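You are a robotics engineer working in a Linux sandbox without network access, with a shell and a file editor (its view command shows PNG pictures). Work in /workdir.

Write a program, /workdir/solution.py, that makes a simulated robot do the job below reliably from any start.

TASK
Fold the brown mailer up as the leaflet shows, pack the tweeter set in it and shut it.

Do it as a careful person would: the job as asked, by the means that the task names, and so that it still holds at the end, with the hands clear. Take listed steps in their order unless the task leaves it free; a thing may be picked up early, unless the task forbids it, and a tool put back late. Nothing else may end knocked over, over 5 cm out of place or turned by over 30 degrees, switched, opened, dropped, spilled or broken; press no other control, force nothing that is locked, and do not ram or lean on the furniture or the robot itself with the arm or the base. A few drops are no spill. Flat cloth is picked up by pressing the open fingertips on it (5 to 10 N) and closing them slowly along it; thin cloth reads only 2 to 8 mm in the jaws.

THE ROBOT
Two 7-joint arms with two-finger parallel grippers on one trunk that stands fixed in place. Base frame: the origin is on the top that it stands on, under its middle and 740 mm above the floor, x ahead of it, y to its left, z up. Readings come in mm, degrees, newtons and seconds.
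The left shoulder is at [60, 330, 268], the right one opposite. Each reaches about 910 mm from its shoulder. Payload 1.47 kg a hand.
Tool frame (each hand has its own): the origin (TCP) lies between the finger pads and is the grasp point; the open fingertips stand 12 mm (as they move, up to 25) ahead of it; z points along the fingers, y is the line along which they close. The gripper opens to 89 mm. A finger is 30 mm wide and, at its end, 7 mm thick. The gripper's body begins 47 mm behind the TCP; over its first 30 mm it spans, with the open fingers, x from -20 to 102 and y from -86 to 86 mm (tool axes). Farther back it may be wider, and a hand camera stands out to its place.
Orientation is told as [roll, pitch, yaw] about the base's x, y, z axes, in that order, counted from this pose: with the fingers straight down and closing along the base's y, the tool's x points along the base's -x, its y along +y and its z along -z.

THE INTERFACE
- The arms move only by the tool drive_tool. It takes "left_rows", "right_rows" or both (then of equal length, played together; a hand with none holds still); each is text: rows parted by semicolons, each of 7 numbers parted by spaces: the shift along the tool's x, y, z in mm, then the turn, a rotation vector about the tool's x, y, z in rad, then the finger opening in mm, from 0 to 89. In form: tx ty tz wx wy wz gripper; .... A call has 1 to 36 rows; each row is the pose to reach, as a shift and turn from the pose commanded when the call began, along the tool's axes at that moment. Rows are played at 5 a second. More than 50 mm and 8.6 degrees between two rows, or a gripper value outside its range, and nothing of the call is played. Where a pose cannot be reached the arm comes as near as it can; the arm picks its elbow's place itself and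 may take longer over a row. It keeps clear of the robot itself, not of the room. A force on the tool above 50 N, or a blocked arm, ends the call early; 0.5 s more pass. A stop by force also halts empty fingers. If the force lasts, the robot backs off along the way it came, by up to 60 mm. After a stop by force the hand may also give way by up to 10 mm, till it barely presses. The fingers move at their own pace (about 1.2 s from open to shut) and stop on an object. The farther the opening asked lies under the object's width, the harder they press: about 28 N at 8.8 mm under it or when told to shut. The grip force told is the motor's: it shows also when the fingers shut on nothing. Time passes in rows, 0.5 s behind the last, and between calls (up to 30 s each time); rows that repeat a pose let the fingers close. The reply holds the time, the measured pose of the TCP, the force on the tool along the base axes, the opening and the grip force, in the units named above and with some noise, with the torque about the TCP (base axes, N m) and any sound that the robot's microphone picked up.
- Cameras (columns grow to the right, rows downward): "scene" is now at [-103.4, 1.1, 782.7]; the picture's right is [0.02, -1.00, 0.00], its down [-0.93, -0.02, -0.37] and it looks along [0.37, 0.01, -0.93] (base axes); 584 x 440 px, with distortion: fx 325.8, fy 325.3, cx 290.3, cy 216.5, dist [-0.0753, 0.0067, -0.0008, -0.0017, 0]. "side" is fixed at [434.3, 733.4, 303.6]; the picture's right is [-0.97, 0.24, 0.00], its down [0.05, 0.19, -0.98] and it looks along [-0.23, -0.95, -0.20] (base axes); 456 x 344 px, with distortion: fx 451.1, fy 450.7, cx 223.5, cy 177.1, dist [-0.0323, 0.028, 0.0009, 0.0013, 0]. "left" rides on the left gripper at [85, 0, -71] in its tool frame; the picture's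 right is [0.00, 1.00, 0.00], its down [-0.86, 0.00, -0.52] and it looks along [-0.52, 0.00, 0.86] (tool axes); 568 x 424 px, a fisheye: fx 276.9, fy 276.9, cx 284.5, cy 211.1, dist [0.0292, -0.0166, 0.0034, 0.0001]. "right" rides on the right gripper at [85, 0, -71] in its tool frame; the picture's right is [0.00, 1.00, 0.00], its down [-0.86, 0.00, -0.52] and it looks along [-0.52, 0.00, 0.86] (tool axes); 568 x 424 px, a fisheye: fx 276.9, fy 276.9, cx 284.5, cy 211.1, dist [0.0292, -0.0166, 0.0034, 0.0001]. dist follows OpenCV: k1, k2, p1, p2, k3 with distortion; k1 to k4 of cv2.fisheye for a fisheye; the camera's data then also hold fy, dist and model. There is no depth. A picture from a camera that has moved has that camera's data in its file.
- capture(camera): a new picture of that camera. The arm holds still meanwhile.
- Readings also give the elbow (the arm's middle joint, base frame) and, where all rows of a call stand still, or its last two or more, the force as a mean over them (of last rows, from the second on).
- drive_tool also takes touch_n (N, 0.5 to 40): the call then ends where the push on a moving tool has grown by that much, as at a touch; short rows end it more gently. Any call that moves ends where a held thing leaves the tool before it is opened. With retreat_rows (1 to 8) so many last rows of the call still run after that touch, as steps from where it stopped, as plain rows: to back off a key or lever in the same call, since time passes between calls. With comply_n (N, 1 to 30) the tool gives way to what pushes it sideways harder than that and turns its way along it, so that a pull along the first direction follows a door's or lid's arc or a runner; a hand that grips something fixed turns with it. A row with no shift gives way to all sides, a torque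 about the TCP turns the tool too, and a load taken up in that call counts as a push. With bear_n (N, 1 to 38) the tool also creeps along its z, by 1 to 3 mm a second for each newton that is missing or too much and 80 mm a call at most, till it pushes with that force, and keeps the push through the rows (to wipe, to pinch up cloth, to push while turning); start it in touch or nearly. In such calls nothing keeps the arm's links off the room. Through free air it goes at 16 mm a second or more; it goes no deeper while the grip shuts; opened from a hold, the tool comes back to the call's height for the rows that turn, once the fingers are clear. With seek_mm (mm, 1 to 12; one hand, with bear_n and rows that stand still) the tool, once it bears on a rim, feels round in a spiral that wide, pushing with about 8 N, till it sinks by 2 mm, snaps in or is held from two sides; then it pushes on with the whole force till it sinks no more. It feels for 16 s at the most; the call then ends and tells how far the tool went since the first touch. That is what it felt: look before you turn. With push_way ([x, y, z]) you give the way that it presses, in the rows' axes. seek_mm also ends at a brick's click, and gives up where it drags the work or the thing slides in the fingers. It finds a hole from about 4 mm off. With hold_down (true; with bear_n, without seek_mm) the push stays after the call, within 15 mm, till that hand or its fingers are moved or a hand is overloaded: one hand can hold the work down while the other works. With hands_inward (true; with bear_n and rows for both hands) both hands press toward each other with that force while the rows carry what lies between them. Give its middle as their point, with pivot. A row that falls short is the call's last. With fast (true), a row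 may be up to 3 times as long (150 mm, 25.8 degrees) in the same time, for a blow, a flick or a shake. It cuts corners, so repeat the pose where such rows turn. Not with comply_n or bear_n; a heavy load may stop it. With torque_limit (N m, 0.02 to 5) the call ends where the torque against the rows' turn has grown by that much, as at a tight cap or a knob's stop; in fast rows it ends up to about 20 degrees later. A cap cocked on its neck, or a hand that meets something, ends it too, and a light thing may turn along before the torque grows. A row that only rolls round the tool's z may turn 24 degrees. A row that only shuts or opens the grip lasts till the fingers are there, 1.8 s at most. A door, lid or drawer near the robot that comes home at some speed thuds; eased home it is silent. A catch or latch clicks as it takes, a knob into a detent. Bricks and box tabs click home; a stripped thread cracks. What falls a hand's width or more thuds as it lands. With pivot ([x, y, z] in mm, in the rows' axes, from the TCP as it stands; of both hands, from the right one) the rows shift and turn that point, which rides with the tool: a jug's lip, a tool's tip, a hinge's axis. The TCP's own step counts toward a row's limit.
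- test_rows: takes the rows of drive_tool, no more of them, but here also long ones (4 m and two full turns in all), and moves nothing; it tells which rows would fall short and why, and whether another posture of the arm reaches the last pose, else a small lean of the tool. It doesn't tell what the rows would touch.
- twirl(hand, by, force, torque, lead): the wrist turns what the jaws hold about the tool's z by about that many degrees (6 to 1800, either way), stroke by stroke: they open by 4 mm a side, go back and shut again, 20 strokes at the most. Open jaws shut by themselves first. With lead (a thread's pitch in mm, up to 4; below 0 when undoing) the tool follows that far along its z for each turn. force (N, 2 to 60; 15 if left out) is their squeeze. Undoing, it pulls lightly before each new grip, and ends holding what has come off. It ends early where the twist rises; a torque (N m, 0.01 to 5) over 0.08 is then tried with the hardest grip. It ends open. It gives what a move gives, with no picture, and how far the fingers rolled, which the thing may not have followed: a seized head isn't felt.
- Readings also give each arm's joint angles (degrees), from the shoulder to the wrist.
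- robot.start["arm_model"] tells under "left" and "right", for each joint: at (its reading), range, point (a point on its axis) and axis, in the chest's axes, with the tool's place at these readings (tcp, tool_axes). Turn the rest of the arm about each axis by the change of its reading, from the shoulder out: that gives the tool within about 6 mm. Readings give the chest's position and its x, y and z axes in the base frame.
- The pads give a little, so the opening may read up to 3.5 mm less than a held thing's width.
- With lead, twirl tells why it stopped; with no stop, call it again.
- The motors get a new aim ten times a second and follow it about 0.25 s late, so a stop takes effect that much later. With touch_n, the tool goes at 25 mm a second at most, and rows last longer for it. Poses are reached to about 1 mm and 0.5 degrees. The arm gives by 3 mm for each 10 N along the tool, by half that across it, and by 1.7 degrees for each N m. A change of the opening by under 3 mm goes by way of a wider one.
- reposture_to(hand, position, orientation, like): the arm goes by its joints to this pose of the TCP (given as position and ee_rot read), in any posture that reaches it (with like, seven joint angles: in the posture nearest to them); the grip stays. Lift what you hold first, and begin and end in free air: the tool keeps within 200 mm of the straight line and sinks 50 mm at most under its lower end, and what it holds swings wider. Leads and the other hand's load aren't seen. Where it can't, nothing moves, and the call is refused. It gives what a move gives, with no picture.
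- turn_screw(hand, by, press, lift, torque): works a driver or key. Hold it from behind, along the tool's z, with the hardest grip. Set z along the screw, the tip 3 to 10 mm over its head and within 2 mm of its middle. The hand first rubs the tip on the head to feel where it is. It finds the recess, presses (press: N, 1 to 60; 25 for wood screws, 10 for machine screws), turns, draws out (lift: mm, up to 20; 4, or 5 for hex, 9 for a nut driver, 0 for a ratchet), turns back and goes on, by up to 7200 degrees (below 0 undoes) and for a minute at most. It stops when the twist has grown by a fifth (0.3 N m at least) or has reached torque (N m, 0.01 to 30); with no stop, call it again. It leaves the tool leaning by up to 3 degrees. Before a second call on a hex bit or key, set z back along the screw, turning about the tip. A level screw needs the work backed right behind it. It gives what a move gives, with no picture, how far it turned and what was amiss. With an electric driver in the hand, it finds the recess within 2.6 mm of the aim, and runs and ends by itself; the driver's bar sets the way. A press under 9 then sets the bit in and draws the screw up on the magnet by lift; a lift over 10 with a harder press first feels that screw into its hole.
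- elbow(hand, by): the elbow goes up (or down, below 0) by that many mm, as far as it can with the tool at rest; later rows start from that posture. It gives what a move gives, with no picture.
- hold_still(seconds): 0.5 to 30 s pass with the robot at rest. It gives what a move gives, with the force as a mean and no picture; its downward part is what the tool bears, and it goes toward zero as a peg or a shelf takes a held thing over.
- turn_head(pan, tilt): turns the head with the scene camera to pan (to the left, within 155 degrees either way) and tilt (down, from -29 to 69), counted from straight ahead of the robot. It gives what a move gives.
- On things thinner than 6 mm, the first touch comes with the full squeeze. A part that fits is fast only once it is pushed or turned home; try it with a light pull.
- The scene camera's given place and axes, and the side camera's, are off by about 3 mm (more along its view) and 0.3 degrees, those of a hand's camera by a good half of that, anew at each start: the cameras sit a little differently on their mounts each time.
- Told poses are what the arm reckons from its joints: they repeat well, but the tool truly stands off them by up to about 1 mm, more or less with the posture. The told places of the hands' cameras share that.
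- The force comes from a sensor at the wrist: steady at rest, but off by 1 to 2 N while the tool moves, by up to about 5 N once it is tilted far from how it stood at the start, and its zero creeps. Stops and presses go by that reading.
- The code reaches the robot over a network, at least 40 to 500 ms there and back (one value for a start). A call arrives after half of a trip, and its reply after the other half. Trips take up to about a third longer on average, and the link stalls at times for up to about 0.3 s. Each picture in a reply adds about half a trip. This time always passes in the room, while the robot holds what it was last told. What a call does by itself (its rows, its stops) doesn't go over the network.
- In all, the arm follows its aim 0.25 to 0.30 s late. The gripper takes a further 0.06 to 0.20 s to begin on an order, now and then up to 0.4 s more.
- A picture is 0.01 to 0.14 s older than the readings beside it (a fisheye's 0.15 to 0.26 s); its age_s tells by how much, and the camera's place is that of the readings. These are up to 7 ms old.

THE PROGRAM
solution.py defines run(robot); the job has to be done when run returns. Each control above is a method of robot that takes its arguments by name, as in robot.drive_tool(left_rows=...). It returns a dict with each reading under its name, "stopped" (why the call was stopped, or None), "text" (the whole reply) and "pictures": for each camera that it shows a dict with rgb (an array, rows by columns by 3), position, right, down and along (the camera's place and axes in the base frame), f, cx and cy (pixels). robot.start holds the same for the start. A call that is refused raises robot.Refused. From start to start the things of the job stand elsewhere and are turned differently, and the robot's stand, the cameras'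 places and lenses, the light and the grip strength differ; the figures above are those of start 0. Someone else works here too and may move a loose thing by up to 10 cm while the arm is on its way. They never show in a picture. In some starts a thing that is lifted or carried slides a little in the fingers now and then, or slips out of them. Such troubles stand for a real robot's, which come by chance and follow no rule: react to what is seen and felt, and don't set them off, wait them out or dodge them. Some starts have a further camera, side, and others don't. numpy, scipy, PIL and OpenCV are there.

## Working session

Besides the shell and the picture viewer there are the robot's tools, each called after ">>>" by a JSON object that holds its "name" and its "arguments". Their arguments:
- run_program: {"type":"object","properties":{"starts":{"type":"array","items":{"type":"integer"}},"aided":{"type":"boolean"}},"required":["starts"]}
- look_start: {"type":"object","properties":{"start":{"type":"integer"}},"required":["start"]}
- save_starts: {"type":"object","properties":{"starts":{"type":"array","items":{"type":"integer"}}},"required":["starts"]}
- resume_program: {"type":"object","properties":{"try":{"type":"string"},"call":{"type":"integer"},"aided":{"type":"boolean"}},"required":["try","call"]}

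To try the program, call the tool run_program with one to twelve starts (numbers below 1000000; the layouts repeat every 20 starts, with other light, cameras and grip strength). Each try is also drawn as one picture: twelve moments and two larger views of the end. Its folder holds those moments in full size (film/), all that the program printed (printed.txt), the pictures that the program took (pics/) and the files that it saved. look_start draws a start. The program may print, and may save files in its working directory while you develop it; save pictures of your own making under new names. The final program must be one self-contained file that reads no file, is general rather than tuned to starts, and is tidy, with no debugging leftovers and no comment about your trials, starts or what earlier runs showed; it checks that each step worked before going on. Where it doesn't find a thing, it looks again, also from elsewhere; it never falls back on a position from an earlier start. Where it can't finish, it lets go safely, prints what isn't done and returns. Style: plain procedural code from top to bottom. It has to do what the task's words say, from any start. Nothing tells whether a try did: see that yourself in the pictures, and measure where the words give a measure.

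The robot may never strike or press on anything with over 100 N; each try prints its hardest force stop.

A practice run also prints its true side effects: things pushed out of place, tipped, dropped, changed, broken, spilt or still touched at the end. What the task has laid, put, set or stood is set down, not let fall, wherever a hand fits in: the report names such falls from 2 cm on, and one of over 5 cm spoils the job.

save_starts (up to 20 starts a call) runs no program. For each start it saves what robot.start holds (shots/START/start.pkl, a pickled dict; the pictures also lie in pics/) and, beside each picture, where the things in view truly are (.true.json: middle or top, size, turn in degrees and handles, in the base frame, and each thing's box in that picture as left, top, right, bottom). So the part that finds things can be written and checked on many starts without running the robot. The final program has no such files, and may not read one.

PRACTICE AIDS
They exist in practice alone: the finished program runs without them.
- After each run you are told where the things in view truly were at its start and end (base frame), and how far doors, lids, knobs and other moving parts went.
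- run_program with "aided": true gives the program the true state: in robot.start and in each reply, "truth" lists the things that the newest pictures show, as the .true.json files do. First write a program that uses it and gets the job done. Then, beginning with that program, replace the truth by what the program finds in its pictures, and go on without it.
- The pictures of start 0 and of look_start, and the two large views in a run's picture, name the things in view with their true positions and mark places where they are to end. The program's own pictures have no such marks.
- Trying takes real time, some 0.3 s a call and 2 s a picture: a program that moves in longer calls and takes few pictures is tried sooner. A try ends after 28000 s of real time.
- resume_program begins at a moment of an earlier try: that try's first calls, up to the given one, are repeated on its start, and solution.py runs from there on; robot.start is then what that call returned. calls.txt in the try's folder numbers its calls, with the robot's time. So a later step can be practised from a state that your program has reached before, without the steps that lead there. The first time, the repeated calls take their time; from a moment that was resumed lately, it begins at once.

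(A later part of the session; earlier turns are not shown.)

```bash
cd /workdir; wc dev/p*.py dev/main.py; cat dev/p1.py
```

```text
   484   2549  19252 dev/p1.py
   243   1537  12183 dev/p2.py
   254   1648  12370 dev/p3.py
   454   3071  21299 dev/p4.py
    76    418   3766 dev/p9.py
  1511   9223  68870 dev/main.py
  3022  18446 137740 total
"""Fold the mailer, pack the tweeter set in it and shut it.

Units are mm, degrees and newtons. The mailer's frame has its origin under the middle of the base panel,
x to the right, y toward the lid and z up; s = +1 or -1 names its right or left side.
A pose is (TCP position, tool axes, finger opening) in the robot's base frame; None keeps that part.
"""
import contextlib
import itertools
import re

import cv2
import numpy as np
from scipy.spatial.transform import Rotation

HANDS = ("left", "right")
OTHER = {"left": "right", "right": "left"}
SIDE = {"left": 1, "right": -1}
UP = np.array([0.0, 0.0, 1.0])
STRAIGHT_DOWN = np.diag([-1.0, 1.0, -1.0])
TRAVEL_Z = 272  # the TCP clears the upright lid at this height
REST_ROLL = 100

FLAT_STATION = np.array([208.0, -145.0, 0.0])  # a place (x, y, yaw) where both arms reach the flat blank

# The robot's own posts as (x, y, radius, height), and a hand as balls (x, y, z, radius) in its tool frame.
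POSTS = np.array([[0, 0, 50, 62], [45, 0, 30, 92], [-15, 0, 25, 900], [60, 330, 63, 20], [60, -330, 63, 20],
                  [60, 330, 52, 330], [60, -330, 52, 330]], float)
SHUT_HAND = np.array([[0, 0, 10, 17], [0, 0, -25, 30], [0, 0, -70, 52], [0, 0, -135, 52], [0, 0, -200, 45],
                      [93, 0, -82, 24]], float)
OPEN_HAND = np.vstack([SHUT_HAND, [[0, y * s, z, r] for s in (1, -1) for y, z, r in ((46, 0, 15), (68, -50, 22))]])


def rectangle(x0, x1, y0, y1):
    return [(x0, y0), (x1, y0), (x1, y1), (x0, y1)]


def blank_panels():
    """The die-cut blank: name -> (parent, point on the crease, axis of the crease, outline)."""
    flap = [(82.5, 219.2), (82.5, 248), (77, 260), (65, 265)]
    panels = {
        "base": (None, None, None, rectangle(-98.3, 98.3, -56.5, 56.5)),
        "front": ("base", (0, -56.5, 0), (-1, 0, 0), rectangle(-95, 95, -109.7, -56.5)),
        "back": ("base", (0, 56.5, 0), (1, 0, 0), rectangle(-95, 95, 56.5, 109.3)),
        "lid": ("back", (0, 109.3, 0), (1, 0, 0), rectangle(-87, 87, 109.3, 219.2)),
        "flap": ("lid", (0, 219.2, 0), (1, 0, 0), flap + [(-x, y) for x, y in reversed(flap)]),
    }
    ear = [(95, 58), (147.5, 58), (147.5, 90), (124, 104), (95, 106)]
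    for s in (1, -1):
        for name, parent, crease, outline in (
                ("front ear", "front", 95, [(x, -y) for x, y in ear]),
                ("back ear", "back", 95, ear),
                ("outer", "base", 98.3, rectangle(98.3, 151.3, -56, 56)),
                ("top", ("outer", s), 151.3, rectangle(151.3, 158, -53.5, 53.5)),
                ("inner", ("top", s), 158, [(158, -53), (208.5, -50.5), (208.5, 50.5), (158, 53)]),
                ("wing", "lid", 87, [(87, 111), (100, 116), (122, 138), (132, 158), (132, 196), (87, 215)])):
            panels[name, s] = (parent, (s * crease, 0, 0), (0, -s, 0), [(s * x, y) for x, y in outline])
    return panels


def rim_points(outline):
    """Points along an outline, and the outline's direction at each."""
    corners = np.array([(x, y, 0.0) for x, y in outline])
    points, ways = [], []
    for a, b in zip(corners, np.roll(corners, -1, axis=0)):
        length = np.linalg.norm(b - a)
        shares = np.linspace(0.02, 0.98, int(length / 7) + 2)
        points += [a + (b - a) * u for u in shares]
        ways += [(b - a) / length] * len(shares)
    return np.array(points), np.array(ways)


PANELS = blank_panels()
RIMS = {name: rim_points(panel[3]) for name, panel in PANELS.items()}
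RIM_ENDS = np.cumsum([len(points) for points, _ in RIMS.values()])[:-1]
HINGES = [name for name in PANELS if name != "base"]
PLACE = ["x", "y", "yaw"]

BOT = {}    # the robot, its last readings, and what each hand was last told
MODEL = {}  # the mailer's place and hinge angles, and the corrections of the hand cameras' mounts
ROOM = {}   # what is known of the table and of the tweeter set


class Mishap(Exception):
    """A step went wrong and may be tried again."""


class Unfinished(Exception):
    """A step could not be done."""


# ---------------------------------------------------------------- geometry

def rot(axis, angle):
    axis = np.eye(3)["xyz".index(axis)] if isinstance(axis, str) else np.asarray(axis, float)
    return cv2.Rodrigues(axis * np.radians(angle))[0]


def cos(angle):
    return np.cos(np.radians(angle))


def sin(angle):
    return np.sin(np.radians(angle))


def wrap(angle):
    return (angle + 180) % 360 - 180


def turn_between(a, b):
    return Rotation.from_matrix(a.T @ b).as_rotvec()


def blend(a, b, share):
    return a @ cv2.Rodrigues(turn_between(a, b) * share)[0]


def axes(z, x):
    """Tool axes with the fingers along z and the camera toward x."""
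    z = np.asarray(z, float) / np.linalg.norm(z)
    x = np.asarray(x, float) - z * (z @ x)
    x /= np.linalg.norm(x)
    return np.column_stack([x, np.cross(z, x), z])


def upright(camera, lean=(0, 0)):
    """Tool axes with the fingers down, the camera toward (x, y) and the wrist leaning toward +x and +y."""
    return axes([*-np.tan(np.radians(lean)), -1], [*camera, 0])


def reach_of(opening):
    """How far the fingertips stand ahead of the TCP at this opening."""
    return np.sqrt(55 ** 2 - (opening / 2 - 9) ** 2) - 30


def place():
    return np.array([MODEL[key] for key in PLACE])


def world_way(way):
    return rot("z", MODEL["yaw"]) @ np.asarray(way, float)


def local_way(way):
    return rot("z", -MODEL["yaw"]) @ np.asarray(way, float)


def local_point(point):
    return local_way(np.subtract(point, [MODEL["x"], MODEL["y"], 0]))


def panel_frames(model):
    """The turn and shift that take each panel from the flat blank to its place in the mailer's frame."""
    frames = {"base": (np.eye(3), 1.5 * UP)}
    for name in HINGES:
        parent, crease, axis, _ = PANELS[name]
        (turn, origin), fold = frames[parent], rot(axis, model[name])
        frames[name] = (turn @ fold, origin + turn @ (crease - fold @ crease))
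    return frames


def on_panel(name, x, y):
    """Where a point of the flat blank is now, in the mailer's frame."""
    turn, origin = panel_frames(MODEL)[name]
    return turn @ [x, y, 0] + origin


def stands_at(station, mm=13, deg=5):
    return np.linalg.norm(place()[:2] - station[:2]) < mm and abs(wrap(MODEL["yaw"] - station[2])) < deg


def at(point, tool, opening=0, spot=(0, 0, 0), frame=None):
    """The pose that puts the fingertips' middle (or a spot beside it) on a point of the mailer or another frame."""
    x, y, yaw = place() if frame is None else frame
    turn = rot("z", yaw)
    return turn @ (point - tool @ (np.array([0, 0, reach_of(opening)]) + spot)) + [x, y, 0], turn @ tool, opening


def side_at(point, tool, way):
    """The pose that puts the lower edge of the shut fingers' narrow side, the one facing way, on a point."""
    return at(point, tool, 0, (15 * np.sign(tool[:2, 0] @ way), 0, 0))


def pinch_at(point, tool, opening, frame=None):
    """The pose, at an opening, from which the fingertips shut on a point."""
    return at(point, tool, frame=frame)[:2] + (opening,)


def moved(pose, way):
    return pose[0] + world_way(way), pose[1], pose[2]


def in_frames(points, frames):
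    """The base frame's x and y of points that ride in each of many frames (x, y, yaw)."""
    c, s = cos(frames[..., 2:]), sin(frames[..., 2:])
    return (frames[..., :1] + c * points[:, 0] - s * points[:, 1],
            frames[..., 1:2] + s * points[:, 0] + c * points[:, 1])


# ---------------------------------------------------------------- moving

def measured(hand):
    reading = BOT["reading"]
    turn = Rotation.from_euler("xyz", reading[hand + "_ee_rot"], degrees=True).as_matrix()
    return np.array(reading[hand + "_position"], float), turn @ STRAIGHT_DOWN


def width(hand):
    return BOT["reading"][hand + "_grip_width"]


def carrying(hand):
    return aim(hand)[2] < 45 and 50 < width(hand) < 61


def clicked():
    return any(line.startswith("heard") and "click" in line for line in BOT["reading"]["text"].splitlines())


def fingertips(hand):
    position, tool = measured(hand)
    return local_point(position + tool[:, 2] * reach_of(width(hand)))


def force(hand):
    return local_way(BOT["reading"][hand + "_wrist_force"])


def aim(hand):
    return BOT["aim"][hand]


def set_aim(hand, position, tool):
    BOT["aim"][hand] = (position, tool, aim(hand)[2])


def wait(seconds):
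    BOT["reading"] = BOT["robot"].hold_still(seconds=seconds)


def in_steps(ways, mm, deg):
    """Cut the hands' ways into rows that run together and keep within the step sizes."""
    now = {hand: aim(hand) for hand in ways}
    rows = {hand: [] for hand in ways}
    for poses in zip(*ways.values()):
        goal = {hand: tuple(old if new is None else new for old, new in zip(now[hand], pose))
                for hand, pose in zip(ways, poses)}
        count = max(max(np.linalg.norm(goal[hand][0] - now[hand][0]) / mm,
                        np.degrees(np.linalg.norm(turn_between(now[hand][1], goal[hand][1]))) / deg)
                    for hand in ways)
        count = max(1, int(np.ceil(count - 1e-6)))
        for hand in ways:
            (p, tool, g), (q, end, h) = now[hand], goal[hand]
            rows[hand] += [(p + (q - p) * u, blend(tool, end, u), g + (h - g) * u)
                           for u in np.arange(1, count + 1) / count]
        now = goal
    return rows


def rows_text(hand, rows):
    origin, frame, _ = aim(hand)
    return "; ".join("%.2f %.2f %.2f %.5f %.5f %.5f %.1f" % (*frame.T @ (p - origin), *turn_between(frame, tool), g)
                     for p, tool, g in rows)


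def nearest_on(line, position):
    """The index of the row that a stopped hand was heading for, and the pose on its line where it stands."""
    best = None
    for index, (a, b) in enumerate(zip(line, line[1:])):
        step = b[0] - a[0]
        share = np.clip((position - a[0]) @ step / (step @ step + 1e-9), 0, 1)
        miss = np.linalg.norm(a[0] + step * share - position)
        if best is None or miss < best[0]:
            best = (miss, index, (a[0] + step * share, blend(a[1], b[1], share), b[2]))
    return best[1:]


def drive(ways, mm=40, deg=8, loaded=False, **options):
    """Move hands through lists of poses together. Tells whether a touch (touch_n) ended the move.
    After a jolt on the hand that holds the mailer down, that hand presses more lightly and the move goes on."""
    rows = in_steps(ways, mm, deg)
    while left := min(len(way) for way in rows.values()):
        count = min([left, 36] + [index for hand in rows for index, row in enumerate(rows[hand][:36])
                                  if np.linalg.norm(turn_between(aim(hand)[1], row[1])) > 2.8])
        reply = BOT["robot"].drive_tool(**{hand + "_rows": rows_text(hand, rows[hand][:count]) for hand in rows},
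                                        **options)
        BOT["reading"] = reply
        stop = reply["stopped"]
        if not stop:
            for hand in rows:
                BOT["aim"][hand] = rows[hand][count - 1]
                if hand + " hand out of reach" in reply["text"]:
                    short = np.linalg.norm(measured(hand)[0] - aim(hand)[0])
                    if short > 2:
                        set_aim(hand, *measured(hand))
                    if short > 6:
                        raise Mishap("the %s hand fell %.0f mm short" % (hand, short))
        else:
            touched = "as much as was asked" in stop
            done = 0
            for hand in rows:
                index, BOT["aim"][hand] = nearest_on([aim(hand)] + rows[hand][:count], measured(hand)[0])
                done = max(done, index)
                if not touched:
                    set_aim(hand, *measured(hand))
            if touched:
                return True
            holder = BOT["holder"]
            if holder and "its limit" in stop:
                set_aim(holder, *measured(holder))
            if holder not in rows and "(%s hand): the force" % holder in stop and BOT["hold"] > 12:
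                bear(holder, 0.8 * BOT["hold"])
            elif loaded or "held thing left" not in stop:
                raise Mishap(stop.split(";")[0])
            count = min(done + 1, left - 1)
        rows = in_steps({hand: rows[hand][count:] for hand in rows}, 48, 8.5)
    return False


def go(hand, *poses, **options):
    return drive({hand: poses}, **options)


def shift(hand, way, **options):
    return go(hand, moved(aim(hand), way), **options)


def grip(hand, opening):
    go(hand, (None, None, opening))


def outward(hand, position, fingers):
    """The way from an arm's base to its wrist, as x + iy."""
    return complex(*(position - 247 * fingers)[:2]) - complex(60, 330 * SIDE[hand])


def lean_and_roll(hand, pose):
    """A pose's lean as a rotation vector, and how far its camera is turned outward from the arm's own direction."""
    position, tool, _ = pose
    axis = np.cross(-UP, tool[:, 2])
    lean = axis / max(np.linalg.norm(axis), 1e-9) * np.arccos(np.clip(-tool[2, 2], -1, 1))
    camera = complex(*(cv2.Rodrigues(-lean)[0] @ tool[:, 0])[:2])
    return lean, SIDE[hand] * np.angle(camera / outward(hand, position, tool[:, 2]), deg=True)


def rolled(hand, out, roll):
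    camera = out * np.exp(1j * np.radians(SIDE[hand] * roll))
    return upright((camera.real, camera.imag))


def flight(hand, start, pose):
    """Poses from a start to a pose that keep the wrist and the camera off the arm's own base."""
    (lean0, roll0), (lean1, roll1) = lean_and_roll(hand, start), lean_and_roll(hand, pose)
    count = int(max(abs(roll1 - roll0) / 31, np.linalg.norm(pose[0] - start[0]) / 78)) + 1
    poses = []
    for u in np.arange(1, count) / count:
        position = start[0] + (pose[0] - start[0]) * u
        lean = cv2.Rodrigues(lean0 + (lean1 - lean0) * u)[0]
        out = outward(hand, position, -lean[:, 2])
        position[:2] += np.array([out.real, out.imag]) * max(0, 225 / abs(out) - 1)
        poses.append((position, lean @ rolled(hand, out, roll0 + (roll1 - roll0) * u), pose[2]))
    return poses + [pose]


def rest_pose(hand, roll=REST_ROLL, opening=89):
    """A hand's place beside the work, from where its camera sees it."""
    position = np.array([300.0, 290 * SIDE[hand], 280])
    return position, rolled(hand, outward(hand, position, -UP), roll), opening


def reposture(hand, pose):
    """Go to a high pose by the joints, into a posture with the elbow turned a little inward."""
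    position, tool, _ = pose
    roll = lean_and_roll(hand, pose)[1]
    elbow = max(8, 14 + 0.13 * roll)
    BOT["reading"] = BOT["robot"].reposture_to(
        hand=hand, position=[float(v) for v in position],
        orientation=[float(v) for v in Rotation.from_matrix(tool @ STRAIGHT_DOWN).as_euler("xyz", degrees=True)],
        like=[float(v) for v in (-9 - 0.8 * elbow, -52, elbow, 146, 0.8 * elbow, 87, roll - 0.9 * elbow)])
    set_aim(hand, *measured(hand))


def lift_elbow(hand):
    """Bring an elbow that has sunk to one side back up."""
    for _ in range(4):
        joints = BOT["reading"][hand + "_joint angles"]
        if abs(sin(joints[1]) * sin(joints[2])) > 0.42:
            height = BOT["reading"][hand + "_elbow"][2]
            BOT["reading"] = BOT["robot"].elbow(hand=hand, by=float(np.clip((570 - height) / 3, 4, 60)))
    set_aim(hand, *measured(hand))


def resting(hand):
    return np.linalg.norm(aim(hand)[0] - rest_pose(hand)[0]) < 5


def travel(hand, pose, height=TRAVEL_Z):
    """Go up, across and down to a pose. A long roll would swing the elbow, so it is done by the joints, at the rest."""
    def fly(goal):
        position, tool, opening = aim(hand)
        top = (np.r_[position[:2], max(height, position[2])], tool, opening)
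        way = [top, *flight(hand, top, (np.r_[goal[0][:2], max(height, goal[0][2])], *goal[1:])), goal]
        for part in (way[:len(way) // 2], way[len(way) // 2:]) if len(way) > 5 else (way,):
            go(hand, *part, part[-1])
            lift_elbow(hand)

    other = OTHER[hand]
    if resting(other) and np.linalg.norm((pose[0] - aim(other)[0])[:2]) < 170:
        shift(other, local_way([30, 90 * SIDE[other], 0]))
    now, then = lean_and_roll(hand, aim(hand))[1], lean_and_roll(hand, pose)[1]
    if abs(then - now) > 125:
        if not resting(hand):
            fly(rest_pose(hand, np.clip(now, -140, 140), aim(hand)[2]))
        reposture(hand, rest_pose(hand, np.clip(then, -140, 140)))
    fly(pose)


def come_in(hand, pose, offset, height=TRAVEL_Z):
    """Travel to an offset from a pose and go the rest of the way with care."""
    travel(hand, moved(pose, offset), height)
    if go(hand, pose, mm=5, touch_n=7):
        raise Mishap("the %s hand met something on its way in" % hand)


def bear(hand, newtons, aside=(0, 0, 0)):
    """Press straight down, and keep pressing after the call."""
    position, tool, opening = aim(hand)
    position = position + world_way(aside)
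    BOT.update(holder=hand, hold=newtons)
    BOT["reading"] = BOT["robot"].drive_tool(
        **{hand + "_rows": rows_text(hand, [(position, tool, opening)] * 5)},
        bear_n=newtons, hold_down=True, push_way=[float(v) for v in tool.T @ -UP])
    if BOT["reading"]["stopped"]:
        set_aim(hand, *measured(hand))
    else:
        set_aim(hand, np.r_[position[:2], measured(hand)[0][2] - 0.3 * newtons], tool)


def rest(hand):
    """Take a hand to its rest, and set its elbow right."""
    with contextlib.suppress(Mishap):
        if not resting(hand):
            travel(hand, rest_pose(hand))
    astray = abs(BOT["reading"][hand + "_joint angles"][2] - 27) + abs(lean_and_roll(hand, aim(hand))[1] - REST_ROLL)
    if astray > 16 or not resting(hand):
        reposture(hand, rest_pose(hand))


def release(hand):
    """Take a hand off the work. What it carries is set down first, and what it pinches is let go."""
    if aim(hand)[2] + 1.5 < width(hand) and (BOT["holder"] != hand or aim(hand)[2] == 0):
        if carrying(hand):
            shift(hand, -UP * (aim(hand)[0][2] - 22), mm=4, touch_n=4)
        grip(hand, min(89, width(hand) + 27))
    elif BOT["holder"] == hand:
        go(hand, *[(measured(hand)[0] + height * UP, None, None) for height in (3, 14)], mm=5)
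    if BOT["holder"] == hand:
        BOT["holder"] = None
    position, tool, _ = aim(hand)
    if position[2] < TRAVEL_Z - 30:
        away = position - tool[:, 2] * 25
        go(hand, (away, None, None), mm=12)
        go(hand, (np.r_[away[:2], TRAVEL_Z], None, None), (None, None, None))
        set_aim(hand, *measured(hand))


def hands_apart():
    return np.linalg.norm((aim("left")[0] - aim("right")[0])[:2])


def freest_first():
    """The hands, beginning with the one whose rest lies farther from the other hand."""
    return sorted(HANDS, key=lambda hand: -np.linalg.norm(rest_pose(hand)[0] - aim(OTHER[hand])[0]))


def withdraw():
    """Bring both hands to rest. The one that holds the mailer down lets go last, and else the lower one."""
    first, second = sorted(HANDS, key=lambda hand: (hand == BOT["holder"], -round(aim(hand)[0][2] / 60)))
    release(first)
    if BOT["holder"] or aim(second)[0][2] < aim(first)[0][2] - 100 and hands_apart() < 200:
        rest(first)
    release(second)
    for hand in freest_first():
        rest(hand)
```

```bash
cd /workdir; cat dev/p4.py
```

```text
# ---------------------------------------------------------------- holding and moving the mailer

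def worker(s):
    """The hand that works on a side of the mailer at the side stations."""
    return "right" if s > 0 else "left"


def side_station(s):
    """The place for work on a side: lid away from the robot, and as far out as the table and what is on it allow."""
    return np.array([ROOM["work x"], 50.0 * s, -90.0])


def hold_down(hand, point, tool, newtons, opening=0):
    """Press a panel on the table, without pushing it sideways, and look where that left the mailer."""
    withdraw()
    come_in(hand, at([*point, 14], tool, opening), 45 * UP)
    zero = force(hand)
    if not go(hand, at([*point, -3], tool, opening), mm=2, touch_n=3):
        raise Mishap("there was nothing under the fingers")
    for share in (0.35, 0.7, 1, 1, 1, 1):
        x, y, z = force(hand) - zero
        if z > 0.85 * newtons and np.hypot(x, y) < 1.5:
            break
        bear(hand, share * newtons, (0.5 * x, 0.5 * y, 0))
    look()
    if np.linalg.norm(fingertips(hand)[:2] - point) > 12 or (force(hand) - zero)[2] < 0.6 * newtons:
        raise Mishap("the hold on the mailer failed")


def hold_base(s):
    """Bring a side of the mailer within reach of its worker, and press the base down with the other hand."""
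    hand = OTHER[worker(s)]
    if BOT["holder"] != hand or BOT["hold"] < 20 or not stands_at(side_station(s), 22, 9):
        bring_to(side_station(s))
        hold_down(hand, (-58 * s, -11), upright((-s, 0), (-10 * s, 0)), 28, 32)


def pinch(hand):
    grip(hand, 0)
    if not 1.5 < width(hand) < 6:
        raise Mishap("the %s hand's fingers missed the card" % hand)


def pinch_front(hand, x, tool):
    """Take the front wall between the fingers; they stay above a tweeter set that lies behind it."""
    depth, opening = (-99, 26) if tweeter_packed() else (-85, 42)
    point = on_panel("front", x, depth)
    withdraw()
    come_in(hand, pinch_at(point, tool, opening), 42 * UP)
    pinch(hand)
    return point


def hold_front(hand):
    """Keep the box still by its front wall."""
    if BOT["holder"] != hand or width(hand) > 6:
        s = -SIDE[hand]
        pinch_front(hand, 45 * s, upright((s, 0), (8 * s, 0)))
        bear(hand, 8)
        look()


def plan_slide(station):
    """The most comfortable pinch on the front wall, and a clear way to a station: (hand, x, tool, frames)."""
    outline = rim({**MODEL, **dict.fromkeys(PLACE, 0)})[0]
    options = []
    for power in (1, 0.7, 0.5):
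        frames = place() + (station - place()) * np.linspace(0, 1, 14)[:, None] ** [power, power, 1]
        swept = map_at("taken", *in_frames(outline[outline[:, 2] < 50], frames)).sum(1)
        for hand, x, lean, camera in itertools.product(HANDS, (0, 25, -25, 45, -45), (0, 10, -10, 22, -22), (1, -1)):
            tool = upright((camera, 0), (lean, 0))
            pose = pinch_at(on_panel("front", x, -85), tool, 0, (0, 0, 0))
            room = min(45, elbow_room(hand, pose, frames, SHUT_HAND).min())
            across = max(0, (-SIDE[hand] * in_frames(pose[0][None], frames)[1]).max() - 140)
            merit = room - across - abs(lean) / 5 - 10 * (swept.max() - swept[0]) - 40 * ROOM["balked"].count(hand)
            options.append((merit, hand, x, tool, frames))
    return max(options, key=lambda option: option[0])[1:]


def bring_to(station, mm=13, deg=5):
    """Slide the mailer to a station by its front wall."""
    if not stands_at(station, mm, deg):
        hand, x, tool, frames = plan_slide(station)
        ROOM["balked"].append(hand)
        point = pinch_front(hand, x, tool)
        poses = [pinch_at(point + 0.5 * UP, tool, 0, frame) for frame in frames]
        tweeter, packed = ROOM["tweeter"] - place(), tweeter_packed()
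        try:
            for part in (poses[:5], poses[5:10], poses[10:]):
                go(hand, *part, mm=15, deg=4, loaded=True)
                lift_elbow(hand)
        finally:
            reached = frames[np.argmin([np.linalg.norm(pose[0] - aim(hand)[0]) for pose in poses])]
            if packed:
                ROOM["tweeter"] = reached + rot("z", reached[2] - MODEL["yaw"]) @ tweeter
            MODEL.update(zip(PLACE, reached))
        ROOM["balked"] = []
        withdraw()


# ---------------------------------------------------------------- the front and back walls

def touch_table(hand, edge, way, tool):
    """Set the fingers' narrow side down just off an edge, a hair above the table. Gives the force at rest."""
    outside = edge - 8 * way
    come_in(hand, side_at(outside + 7 * UP, tool, way[:2]), 20 * UP)
    zero = force(hand)
    for _ in range(3):
        go(hand, side_at(outside - 1.5 * UP, tool, way[:2]), mm=1, touch_n=2)
        if fingertips(hand)[2] < 2.3 + np.abs(aim(hand)[1][2, :2]) @ [15, 7]:
            shift(hand, 0.3 * UP)
            return zero
        if (force(hand) - zero)[2] > 3:
            break
    raise Mishap("the fingers came down on the card")


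def press_edge(hand, way, newtons, zero):
    """Go ahead till the fingers push on an edge with about this force."""
    origin, push = aim(hand)[0], 0
    for _ in range(10):
        if push < 1:
            shift(hand, 12 * way, mm=1, touch_n=3)
        go(hand, *[moved(aim(hand), way * min(5, (newtons - push) / 2.8))] * 2)
        push = (zero - force(hand)) @ way
        if push > 0.85 * newtons:
            return
        if np.linalg.norm(aim(hand)[0] - origin) > 25:
            break
    raise Mishap("the fingers found no edge to push on")


def fold_edge(hand, hinge, edge, way, length, tools, top, dwell):
    """Fold a flat panel over to top degrees by its free edge, which friction alone lifts off the table."""
    edge, way = np.array([*edge, 0.0]), np.array([*way, 0.0])
    crease = edge + length * way + 1.5 * UP

    def push(angle):
        if angle < 90:
            ahead, height = np.interp(angle, [20, 60], [3, 0.5]) - length * cos(angle), length * sin(angle) - 10
        else:
            ahead, height = 0.5 * sin(angle) - (length - 10) * cos(angle), (length - 10) * sin(angle) - 1.5 * cos(angle)
        return side_at(crease + ahead * way + height * UP, blend(*tools, np.interp(angle, [50, 100], [0, 1])), way[:2])

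    if MODEL[hinge] < 15:
        zero = touch_table(hand, edge, way, tools[0])
        low = aim(hand)
        press_edge(hand, way, 18, zero)
        go(hand, *[moved(aim(hand), length * ((1 - cos(a)) * way + sin(a) * UP)) for a in (8, 16, 24, 30)])
        go(hand, moved(low, 15 * UP), low)
        press_edge(hand, way, 9, zero)
    else:
        come_in(hand, moved(push(max(MODEL[hinge], 20)), -12 * way), 25 * UP)
    go(hand, *[push(a) for a in (20, 26, 33, 40, *range(50, top, 10), top, top) if a > MODEL[hinge]])
    if dwell:
        wait(dwell)
    back = top / 2 - 15
    go(hand, *[push(a) for a in np.arange(top, back, -12)], push(back), moved(push(back), 10 * (UP - way)))


def fold_front():
    hold_down("left", (42, 40), upright((-0.9, -0.4), (18, 25)), 30)
    tools = upright((0, -1), (10, 0)), upright((0, -1), (15, -10))
    fold_edge("right", "front", (42, -109.7), (0, 1), 53.2, tools, 158, 9)
    withdraw()


def raise_flap():
    """Stand the tuck flap up, as a handle for the lid."""
    bring_to(FLAT_STATION)
    hold_down("right", (10, 150), upright((0.8, -0.6), (14, -22)), 30)
    tools = upright((0, 1), (12, 0)), upright((0, 1), (15, 5))
    fold_edge("left", "flap", (10, 265), (0, -1), 45.8, tools, 120, 0)
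    withdraw()


def raise_back():
    """Swing the lid over by the tuck flap, so that the back wall stays about two thirds up."""
    def pose(angle, slope, opening=0, depth=20):
        radius = np.interp(angle, [90, 114], [162.7, 161])
        along = np.array([0, cos(slope), sin(slope)])
        point = np.array([-35, 56.5 + radius * cos(angle), 1.5 + radius * sin(angle)]) + depth * along
        return pinch_at(point, axes(-along - [0.25, 0, 0], [1, 0, 0]), opening)

    def swing(angles):
        go("left", *[pose(a, np.interp(a, [100, 150], [85, 105])) for a in angles if a > start])

    bring_to(FLAT_STATION)
    x = np.clip(ROOM["far edge"] - 18 - MODEL["x"], 45, 78)
    hold_down("right", (x, -15), upright((0, -1), (58 - 0.3 * x, -5)), 25)
    start = MODEL["back"] + 0.67 * MODEL["lid"]
    come_in("left", pose(start, 85, 72), (10, 5, 45))
    pinch("left")
    try:
        swing(range(5, 106, 5))
        BOT["holder"] = None
        shift("right", 25 * UP, mm=10)
        go("right", *[moved(aim("right"), way) for way in ((110, -90, 110), (170, -260, 150))])
        swing((110, 115, 120, 120))
        wait(8)
    finally:
        _, y, z = fingertips("left")
        top = np.degrees(np.arctan2(z - 21, y - 56.5))
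        if top > 82:
            go("left", *[pose(a, np.interp(a, [100, 150], [85, 105])) for a in (*np.arange(top, 82, -6), 82)])
    grip("left", 40)
    go("left", pose(82, 85, 40, 90))
    withdraw()


def press_back(s):
    """Lay the lid forward and press the back wall far over, so that it springs back to upright."""
    s, station = (s, side_station(s)) if ROOM["ahead"] > 530 else (1, FLAT_STATION + [0, -5, -15])
    hand, tool = OTHER[worker(s)], upright((-s, 0), (-8 * s, 5))

    def lead(y, z):
        return at([30 * s, y + 7, z + 1], tool)

    def behind(angle, distance):
        wall, lid = min(distance, 53), max(distance - 53, 0)
        return lead(56.5 + wall * cos(angle) + lid * cos(angle + 5) + 1.5 * sin(angle),
                    1.5 + wall * sin(angle) + lid * sin(angle + 5) - 1.5 * cos(angle))

    bring_to(station)
    hold_down(worker(s), (170 * s, 0), upright((s, 0), (10 * s, 0)), 25, 70)
    _, y, z = on_panel("flap", 0, 265)
    come_in(hand, lead(y + 28, z - 35), 45 * UP)
    go(hand, behind(85, 165), *[behind(*spot) for spot in (
        (95, 148), (110, 145), (118, 125), (125, 100), (130, 70), (134, 52), (138, 46), (145, 44), (152, 42),
        (160, 41), (160, 41))], mm=12)
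    wait(9)
    go(hand, *[behind(*spot) for spot in ((150, 43), (136, 48), (125, 100), (110, 145), (95, 148), (80, 148))],
       lead(100, 160), lead(100, 245), mm=15)
    withdraw()


# ---------------------------------------------------------------- the ears and the side walls

def ear_pose(s, end, angle, back=0):
    """The shut fingers behind an ear of the back wall (end 1) or of the front wall (end -1), under the lid's wing."""
    if end > 0:
        radius = np.interp(angle, [30, 90], [46, 36])
        tool = upright((-s * np.interp(angle, [30, 90], [0, 0.35]), -1),
                       (s * np.interp(angle, [30, 60, 160], [36, 31, 33]), np.interp(angle, [30, 70, 130], [8, 0, -10])))
    else:
        radius, back = 35, back + np.interp(angle, [30, 90], [4, 0])
        tool = upright((0, -1), (s * np.interp(angle, [60, 150], [0, 10]), np.interp(angle, [0, 90], [8, 3])))
    along = np.array([s * cos(angle), -end * sin(angle), 0])
    inward = np.array([-s * sin(angle), -end * cos(angle), 0])
    thickness = np.abs(inward @ tool[:, :2]) @ [15, 7]
    return at([95 * s, 58.5 * end, 13] + along * radius - inward * (1.5 + back + thickness), tool)


def fold_ear(s, end):
    hand, start, top = worker(s), *((-18, 156) if end > 0 else (-38, 150))
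    hold_base(s)
    come_in(hand, ear_pose(s, end, start, 10), (25 * s, 6, 45) if end > 0 else (0, -5, 45))
    go(hand, *[ear_pose(s, end, a) for a in (start, *range(0, 136, 15), top)])
    wait(8)
    go(hand, *[ear_pose(s, end, a) for a in (135, 120, 105, 90, 75)])
    go(hand, at([140 * s, 0, 75], upright((0, -1), (15 * s, 0))) if end > 0 else moved(aim(hand), (5 * s, 0, 60)))


def right_walls(s):
    """Push the front and back walls upright, so that their ears lie in the side wall's fold."""
    hand, front, back = worker(s), upright((0, -1), (5 * s, 5)), upright((0, -1), (10 * s, 0))
    travel(hand, side_at([60 * s, -88, 35], front, (0, 1)))
    go(hand, *[side_at([60 * s, y, z], front, (0, 1)) for y, z in ((-58, 35), (-58, 35), (-80, 35))], mm=10)
    behind = on_panel("flap", 0, 265)[1] + 30
    go(hand, side_at([60 * s, -80, 100], front, (0, 1)), *[side_at([x * s, y, z], back, (0, -1)) for x, y, z in (
        (160, -40, 215), (160, behind, 215), (60, behind, 160))])
    go(hand, *[side_at([60 * s, y, 160], back, (0, -1)) for y in (46, 46, behind)], mm=15)
    go(hand, *[side_at([160 * s, y, 215], back, (0, -1)) for y in (behind, 0)])


def lift_side(s):
    """Lift the three side panels by their free edge and lay the inner wall over the ears."""
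    hand, way = worker(s), np.array([-s, 0, 0.0])

    def lift(start, angles, newtons):
        origin, more = aim(hand), 0
        for angle in angles:
            length = 110 - more - np.interp(angle - start, [0, 14], [0, 1.8])
            go(hand, moved(origin, way * (110 * cos(start) - length * cos(angle))
                           + UP * (length * sin(angle) - 110 * sin(start))), mm=4)
            push = (force(hand) - zero) @ (UP * sin(angle) - way * cos(angle))
            more += np.clip((newtons - push) / 4, -1, 1)

    def lead(x, z, turn=1):
        tool = upright((-s * cos(90 * turn), -sin(90 * turn)), (0, 8 * (1 - turn)))
        return at([s * (x + np.abs(tool[0, :2]) @ [15, 7]), -12 * turn, z], tool)

    zero = touch_table(hand, np.array([208.5 * s, 0, 0]), way, upright((-s, 0), (0, 8)))
    low = aim(hand)
    press_edge(hand, way, 11, zero)
    lift(0, (5, 11, 17, 24), 10)
    go(hand, moved(low, 30 * UP), moved(low, 0.3 * UP))
    press_edge(hand, way, 3.5, zero)
    lift(6, (12, 20, 32, 48, 66), 2.5)
    go(hand, *[lead(*spot) for spot in (
        (128, 88, 0.33), (114, 88, 0.67), (100, 86), (85, 84), (72, 76), (64, 66), (62, 60))], mm=12)
    go(hand, *[straddle(s, 69, 69 + gap, 60, gap / 3) for gap in range(5, 51, 5)], straddle(s, 75, 112, 60, 16))


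def straddle(s, inner, outer, height, lean=0):
    """The fingers astride a side wall, with their pads at two distances from the mailer's middle."""
    opening = (outer - inner) / cos(lean)
    return at([s * (inner + outer) / 2, -12, height - opening / 2 * sin(lean)], upright((0, -1), (lean * s, 0)), opening)


def roll_side(s):
    """Roll a side wall over the ears and squeeze it till its tabs click into the base."""
    hand = worker(s)
    hold_base(s)
    rolling = [(82, 106, 58, 16), (85, 103, 55, 16), (85, 103, 51, 16), (85, 103, 44, 13), (82, 103, 34, 8),
               (76, 104, 22, 0), (72, 106, 10, 0)]
    if MODEL["outer", s] < 25:
        right_walls(s)
        look()
        lift_side(s)
    elif MODEL["outer", s] < 75:
        come_in(hand, straddle(s, 105, 155, 80, 35), 30 * UP)
        go(hand, straddle(s, 56, 106, 76, 35), straddle(s, 64, 106, 60, 16), mm=5)
    else:
        rolling = rolling[-1:]
        come_in(hand, straddle(s, 60, 112, 20), 50 * UP)
    go(hand, *[straddle(s, *spot) for spot in rolling + rolling[-1:]], mm=3)
    bear(OTHER[hand], 13)
    for spots in ([(78, 106, 13), (84, 106, 16), (88, 106, 19), (92, 106, 22), (96, 106, 25)],
                  [(95, 99, 26)], [(95, 99, 20)], [(95, 99, 16)]):
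        go(hand, *[straddle(s, *spot) for spot in spots + spots[-1:]], mm=3)
        ROOM["latched", s] = clicked()
        if clicked() or force(hand)[2] > 30:
            break
    grip(hand, 30)
    shift(hand, 60 * UP, mm=20)


# ---------------------------------------------------------------- the lid, and what goes under it

def wing_pose(s, x, y, opening, z=120):
    """The hand leaning out beside the lid, with the lower corner of its rear finger's pad at (x, y) from the lid."""
    return at([s * (x + 15 * cos(55)), 57.5 + y + opening / 2, z - 15 * sin(55)], upright((s, 0), (s * 55, 0)), opening)


def fold_wing(s):
    """Push a wing forward, then squeeze it against the lid so that it springs back to square."""
    hand = worker(s)
    hold_front(OTHER[hand])
    tilt = on_panel("lid", 0, 165)[1] - 57.5
    forward = [wing_pose(s, 87 + r * cos(a) + 1.5 * sin(a),
                         7 + 1.5 * cos(a) - r * sin(a) - np.interp(a, [0, 20, 60, 90], [0, 7, 5, 0]), 0,
                         np.interp(a, [30, 90], [110, 120]))
               for a, r in ((-20, 38), (0, 38), (15, 38), (30, 38), (45, 37), (60, 35), (75, 33), (90, 31))]
    squeeze = [wing_pose(s, *spot) for spot in ((89, -24, 48), (78, -20, 38), (68, -15, 28), (62, -5, 10))]
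    come_in(hand, moved(forward[0], (0, max(tilt, 0), 0)), (35 * s, 8, 0))
    go(hand, *forward, *[wing_pose(s, 89, -24, opening) for opening in range(6, 48, 6)], *squeeze, squeeze[-1], mm=6)
    wait(5)
    go(hand, *squeeze[-2::-1], wing_pose(s, 150, -24, 48, 125), mm=10)


def along_lid(lid, flap, distance, hinge):
    """A point on the tuck flap, and the flap's direction. lid counts forward from upright; hinge is the lid's y."""
    along = np.array([0, -sin(lid + flap), cos(lid + flap)])
    return np.array([0, hinge - 110 * sin(lid), 54.3 + 110 * cos(lid)]) + distance * along, along


def fold_tuck(s):
    """Fold the tuck flap forward, and the lid back out of the way."""
    hand = worker(s)

    def pose(lid, flap, opening=0, distance=26):
        point, along = along_lid(lid, flap, distance, 57.5)
        return pinch_at(point + [45 * s, 0, 0], axes(-along, [-s, 0, 0]), opening)

    hold_front(OTHER[hand])
    lid, flap = MODEL["back"] + MODEL["lid"] - 90, MODEL["flap"]
    come_in(hand, pose(lid, flap, 56), 35 * along_lid(lid, flap, 0, 0)[1])
    pinch(hand)
    go(hand, *[pose(*spot) for spot in ((-10, 10), (-20, 20), (-30, 32), (-40, 44), (-48, 56), (-55, 68), (-60, 80),
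                                        (-60, 92), (-60, 115)) if spot[1] > flap], mm=15, deg=6)
    wait(6)
    go(hand, *[pose(*spot) for spot in ((-52, 92), (-44, 80), (-34, 68), (-25, 60))], mm=15, deg=6)
    grip(hand, 44)
    go(hand, pose(-25, 60, 44, 86))
    withdraw()


def pack_tweeter(s):
    """Carry the tweeter set low to the box's side, lift it over the wall and set it on the base."""
    hand = worker(s)
    bring_to(side_station(s))
    withdraw()
    routes = [[np.array([*(place()[:2] + world_way([x * s, y, 0])[:2]), MODEL["yaw"] + turn])
               for x, y in ((190, -25), (0, -25), (0, -2))] for turn in (0, 180)]
    point, tool, (beside, over, goal) = take_tweeter(hand, routes)
    ROOM["tweeter"] = beside
    go(hand, *flight(hand, aim(hand), holding_pose(point, tool, beside, 10)), mm=20, deg=6, loaded=True)
    way = [holding_pose(point, tool, frame, height) for frame, height in ((beside, 72), (over, 72), (goal, 66))]
    go(hand, *way, mm=25, loaded=True)
    if not set_down(hand, point, tool, goal, 68):
        go(hand, *way[::-1], mm=25, loaded=True)
        set_down(hand, point, tool, beside, 85)
        raise Mishap("the tweeter set caught on its way into the box")
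    shift(hand, (0, -25, 45))
    spot_tweeter(hand, 33)


def tweeter_packed():
    x, y, _ = local_point([*ROOM["tweeter"][:2], 0])
    skew = abs(sin(ROOM["tweeter"][2] - MODEL["yaw"]))
    return abs(x) < 22 and -13 + 60 * skew < y < 27 - 60 * skew


def flap_pose(s, lid, flap, up=0):
    """The fingers' narrow side on the outside of the tuck flap."""
    tool = upright((0, -1), (10 * s, np.interp(lid + flap, [100, 130, 185], [0, -8, -16])))
    distance, beyond = (46, 22) if lid + flap < 90 else (np.interp(lid, [0, 45, 72], [24, 32, 25]), 0)
    point, along = along_lid(lid, flap, distance, np.interp(lid, [10, 50], [62, 60]))
    return side_at(point + 1.5 * np.array([0, along[2], -along[1]]) + [5 * s, beyond, up], tool, (0, 1))


def lid_pose(s, lid, distance, clear=0):
    """The fingers' narrow side on the outside of the lid."""
    point = [5 * s, 60 - distance * sin(lid), 54.3 + distance * cos(lid)] + (1.5 + clear) * np.array([0, cos(lid), sin(lid)])
    return side_at(point, upright((0, 1), (10 * s, np.interp(lid, [10, 50, 85], [20, 14, 0]))), (0, -1))


def shut_lid(s):
    """One hand keeps the tuck flap bent and leads it in behind the front wall, while the other lowers the lid."""
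    s, station = (s, side_station(s)) if ROOM["work x"] > 255 else (-1, side_station(-1) - [0, 20, 25])
    guide, pusher = worker(s), worker(-s)
    bring_to(station, 25, 12)
    withdraw()
    lid = MODEL["back"] + MODEL["lid"] - 90
    travel(guide, flap_pose(s, lid, MODEL["flap"], 20))
    go(guide, *[flap_pose(s, *spot) for spot in ((lid, MODEL["flap"]), (-32, 75), (-36, 90), (-38, 102), (-28, 102),
                                                  (-18, 102), (-8, 102), (2, 102), (8, 102))], mm=8)
    travel(pusher, lid_pose(-s, 8, 78, 25))
    go(pusher, lid_pose(-s, 8, 78))
    spots = ((14, 102), (20, 103), (28, 104), (36, 106), (44, 109), (52, 114), (58, 117), (64, 118), (68, 118), (72, 118))
    for part in (spots[:6], spots[6:]):
        if drive({guide: [flap_pose(s, *spot) for spot in part],
                  pusher: [lid_pose(-s, lid + np.interp(lid, [20, 50], [0, 3]), np.interp(lid, [8, 20, 48, 72], [78, 70, 38, 40]))
                           for lid, _ in part]}, mm=4, touch_n=16):
            raise Mishap("the lid caught on its way down")
    go(pusher, lid_pose(-s, 82, 40), mm=3)
    go(guide, *[moved(aim(guide), way) for way in ((0, -8, 10), (0, -12, 60))], mm=8)
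    go(pusher, *[lid_pose(-s, lid, 40) for lid in (88, 94, 97)], mm=2)
    wait(8)
    shift(pusher, 30 * UP, mm=3)
    withdraw()
```

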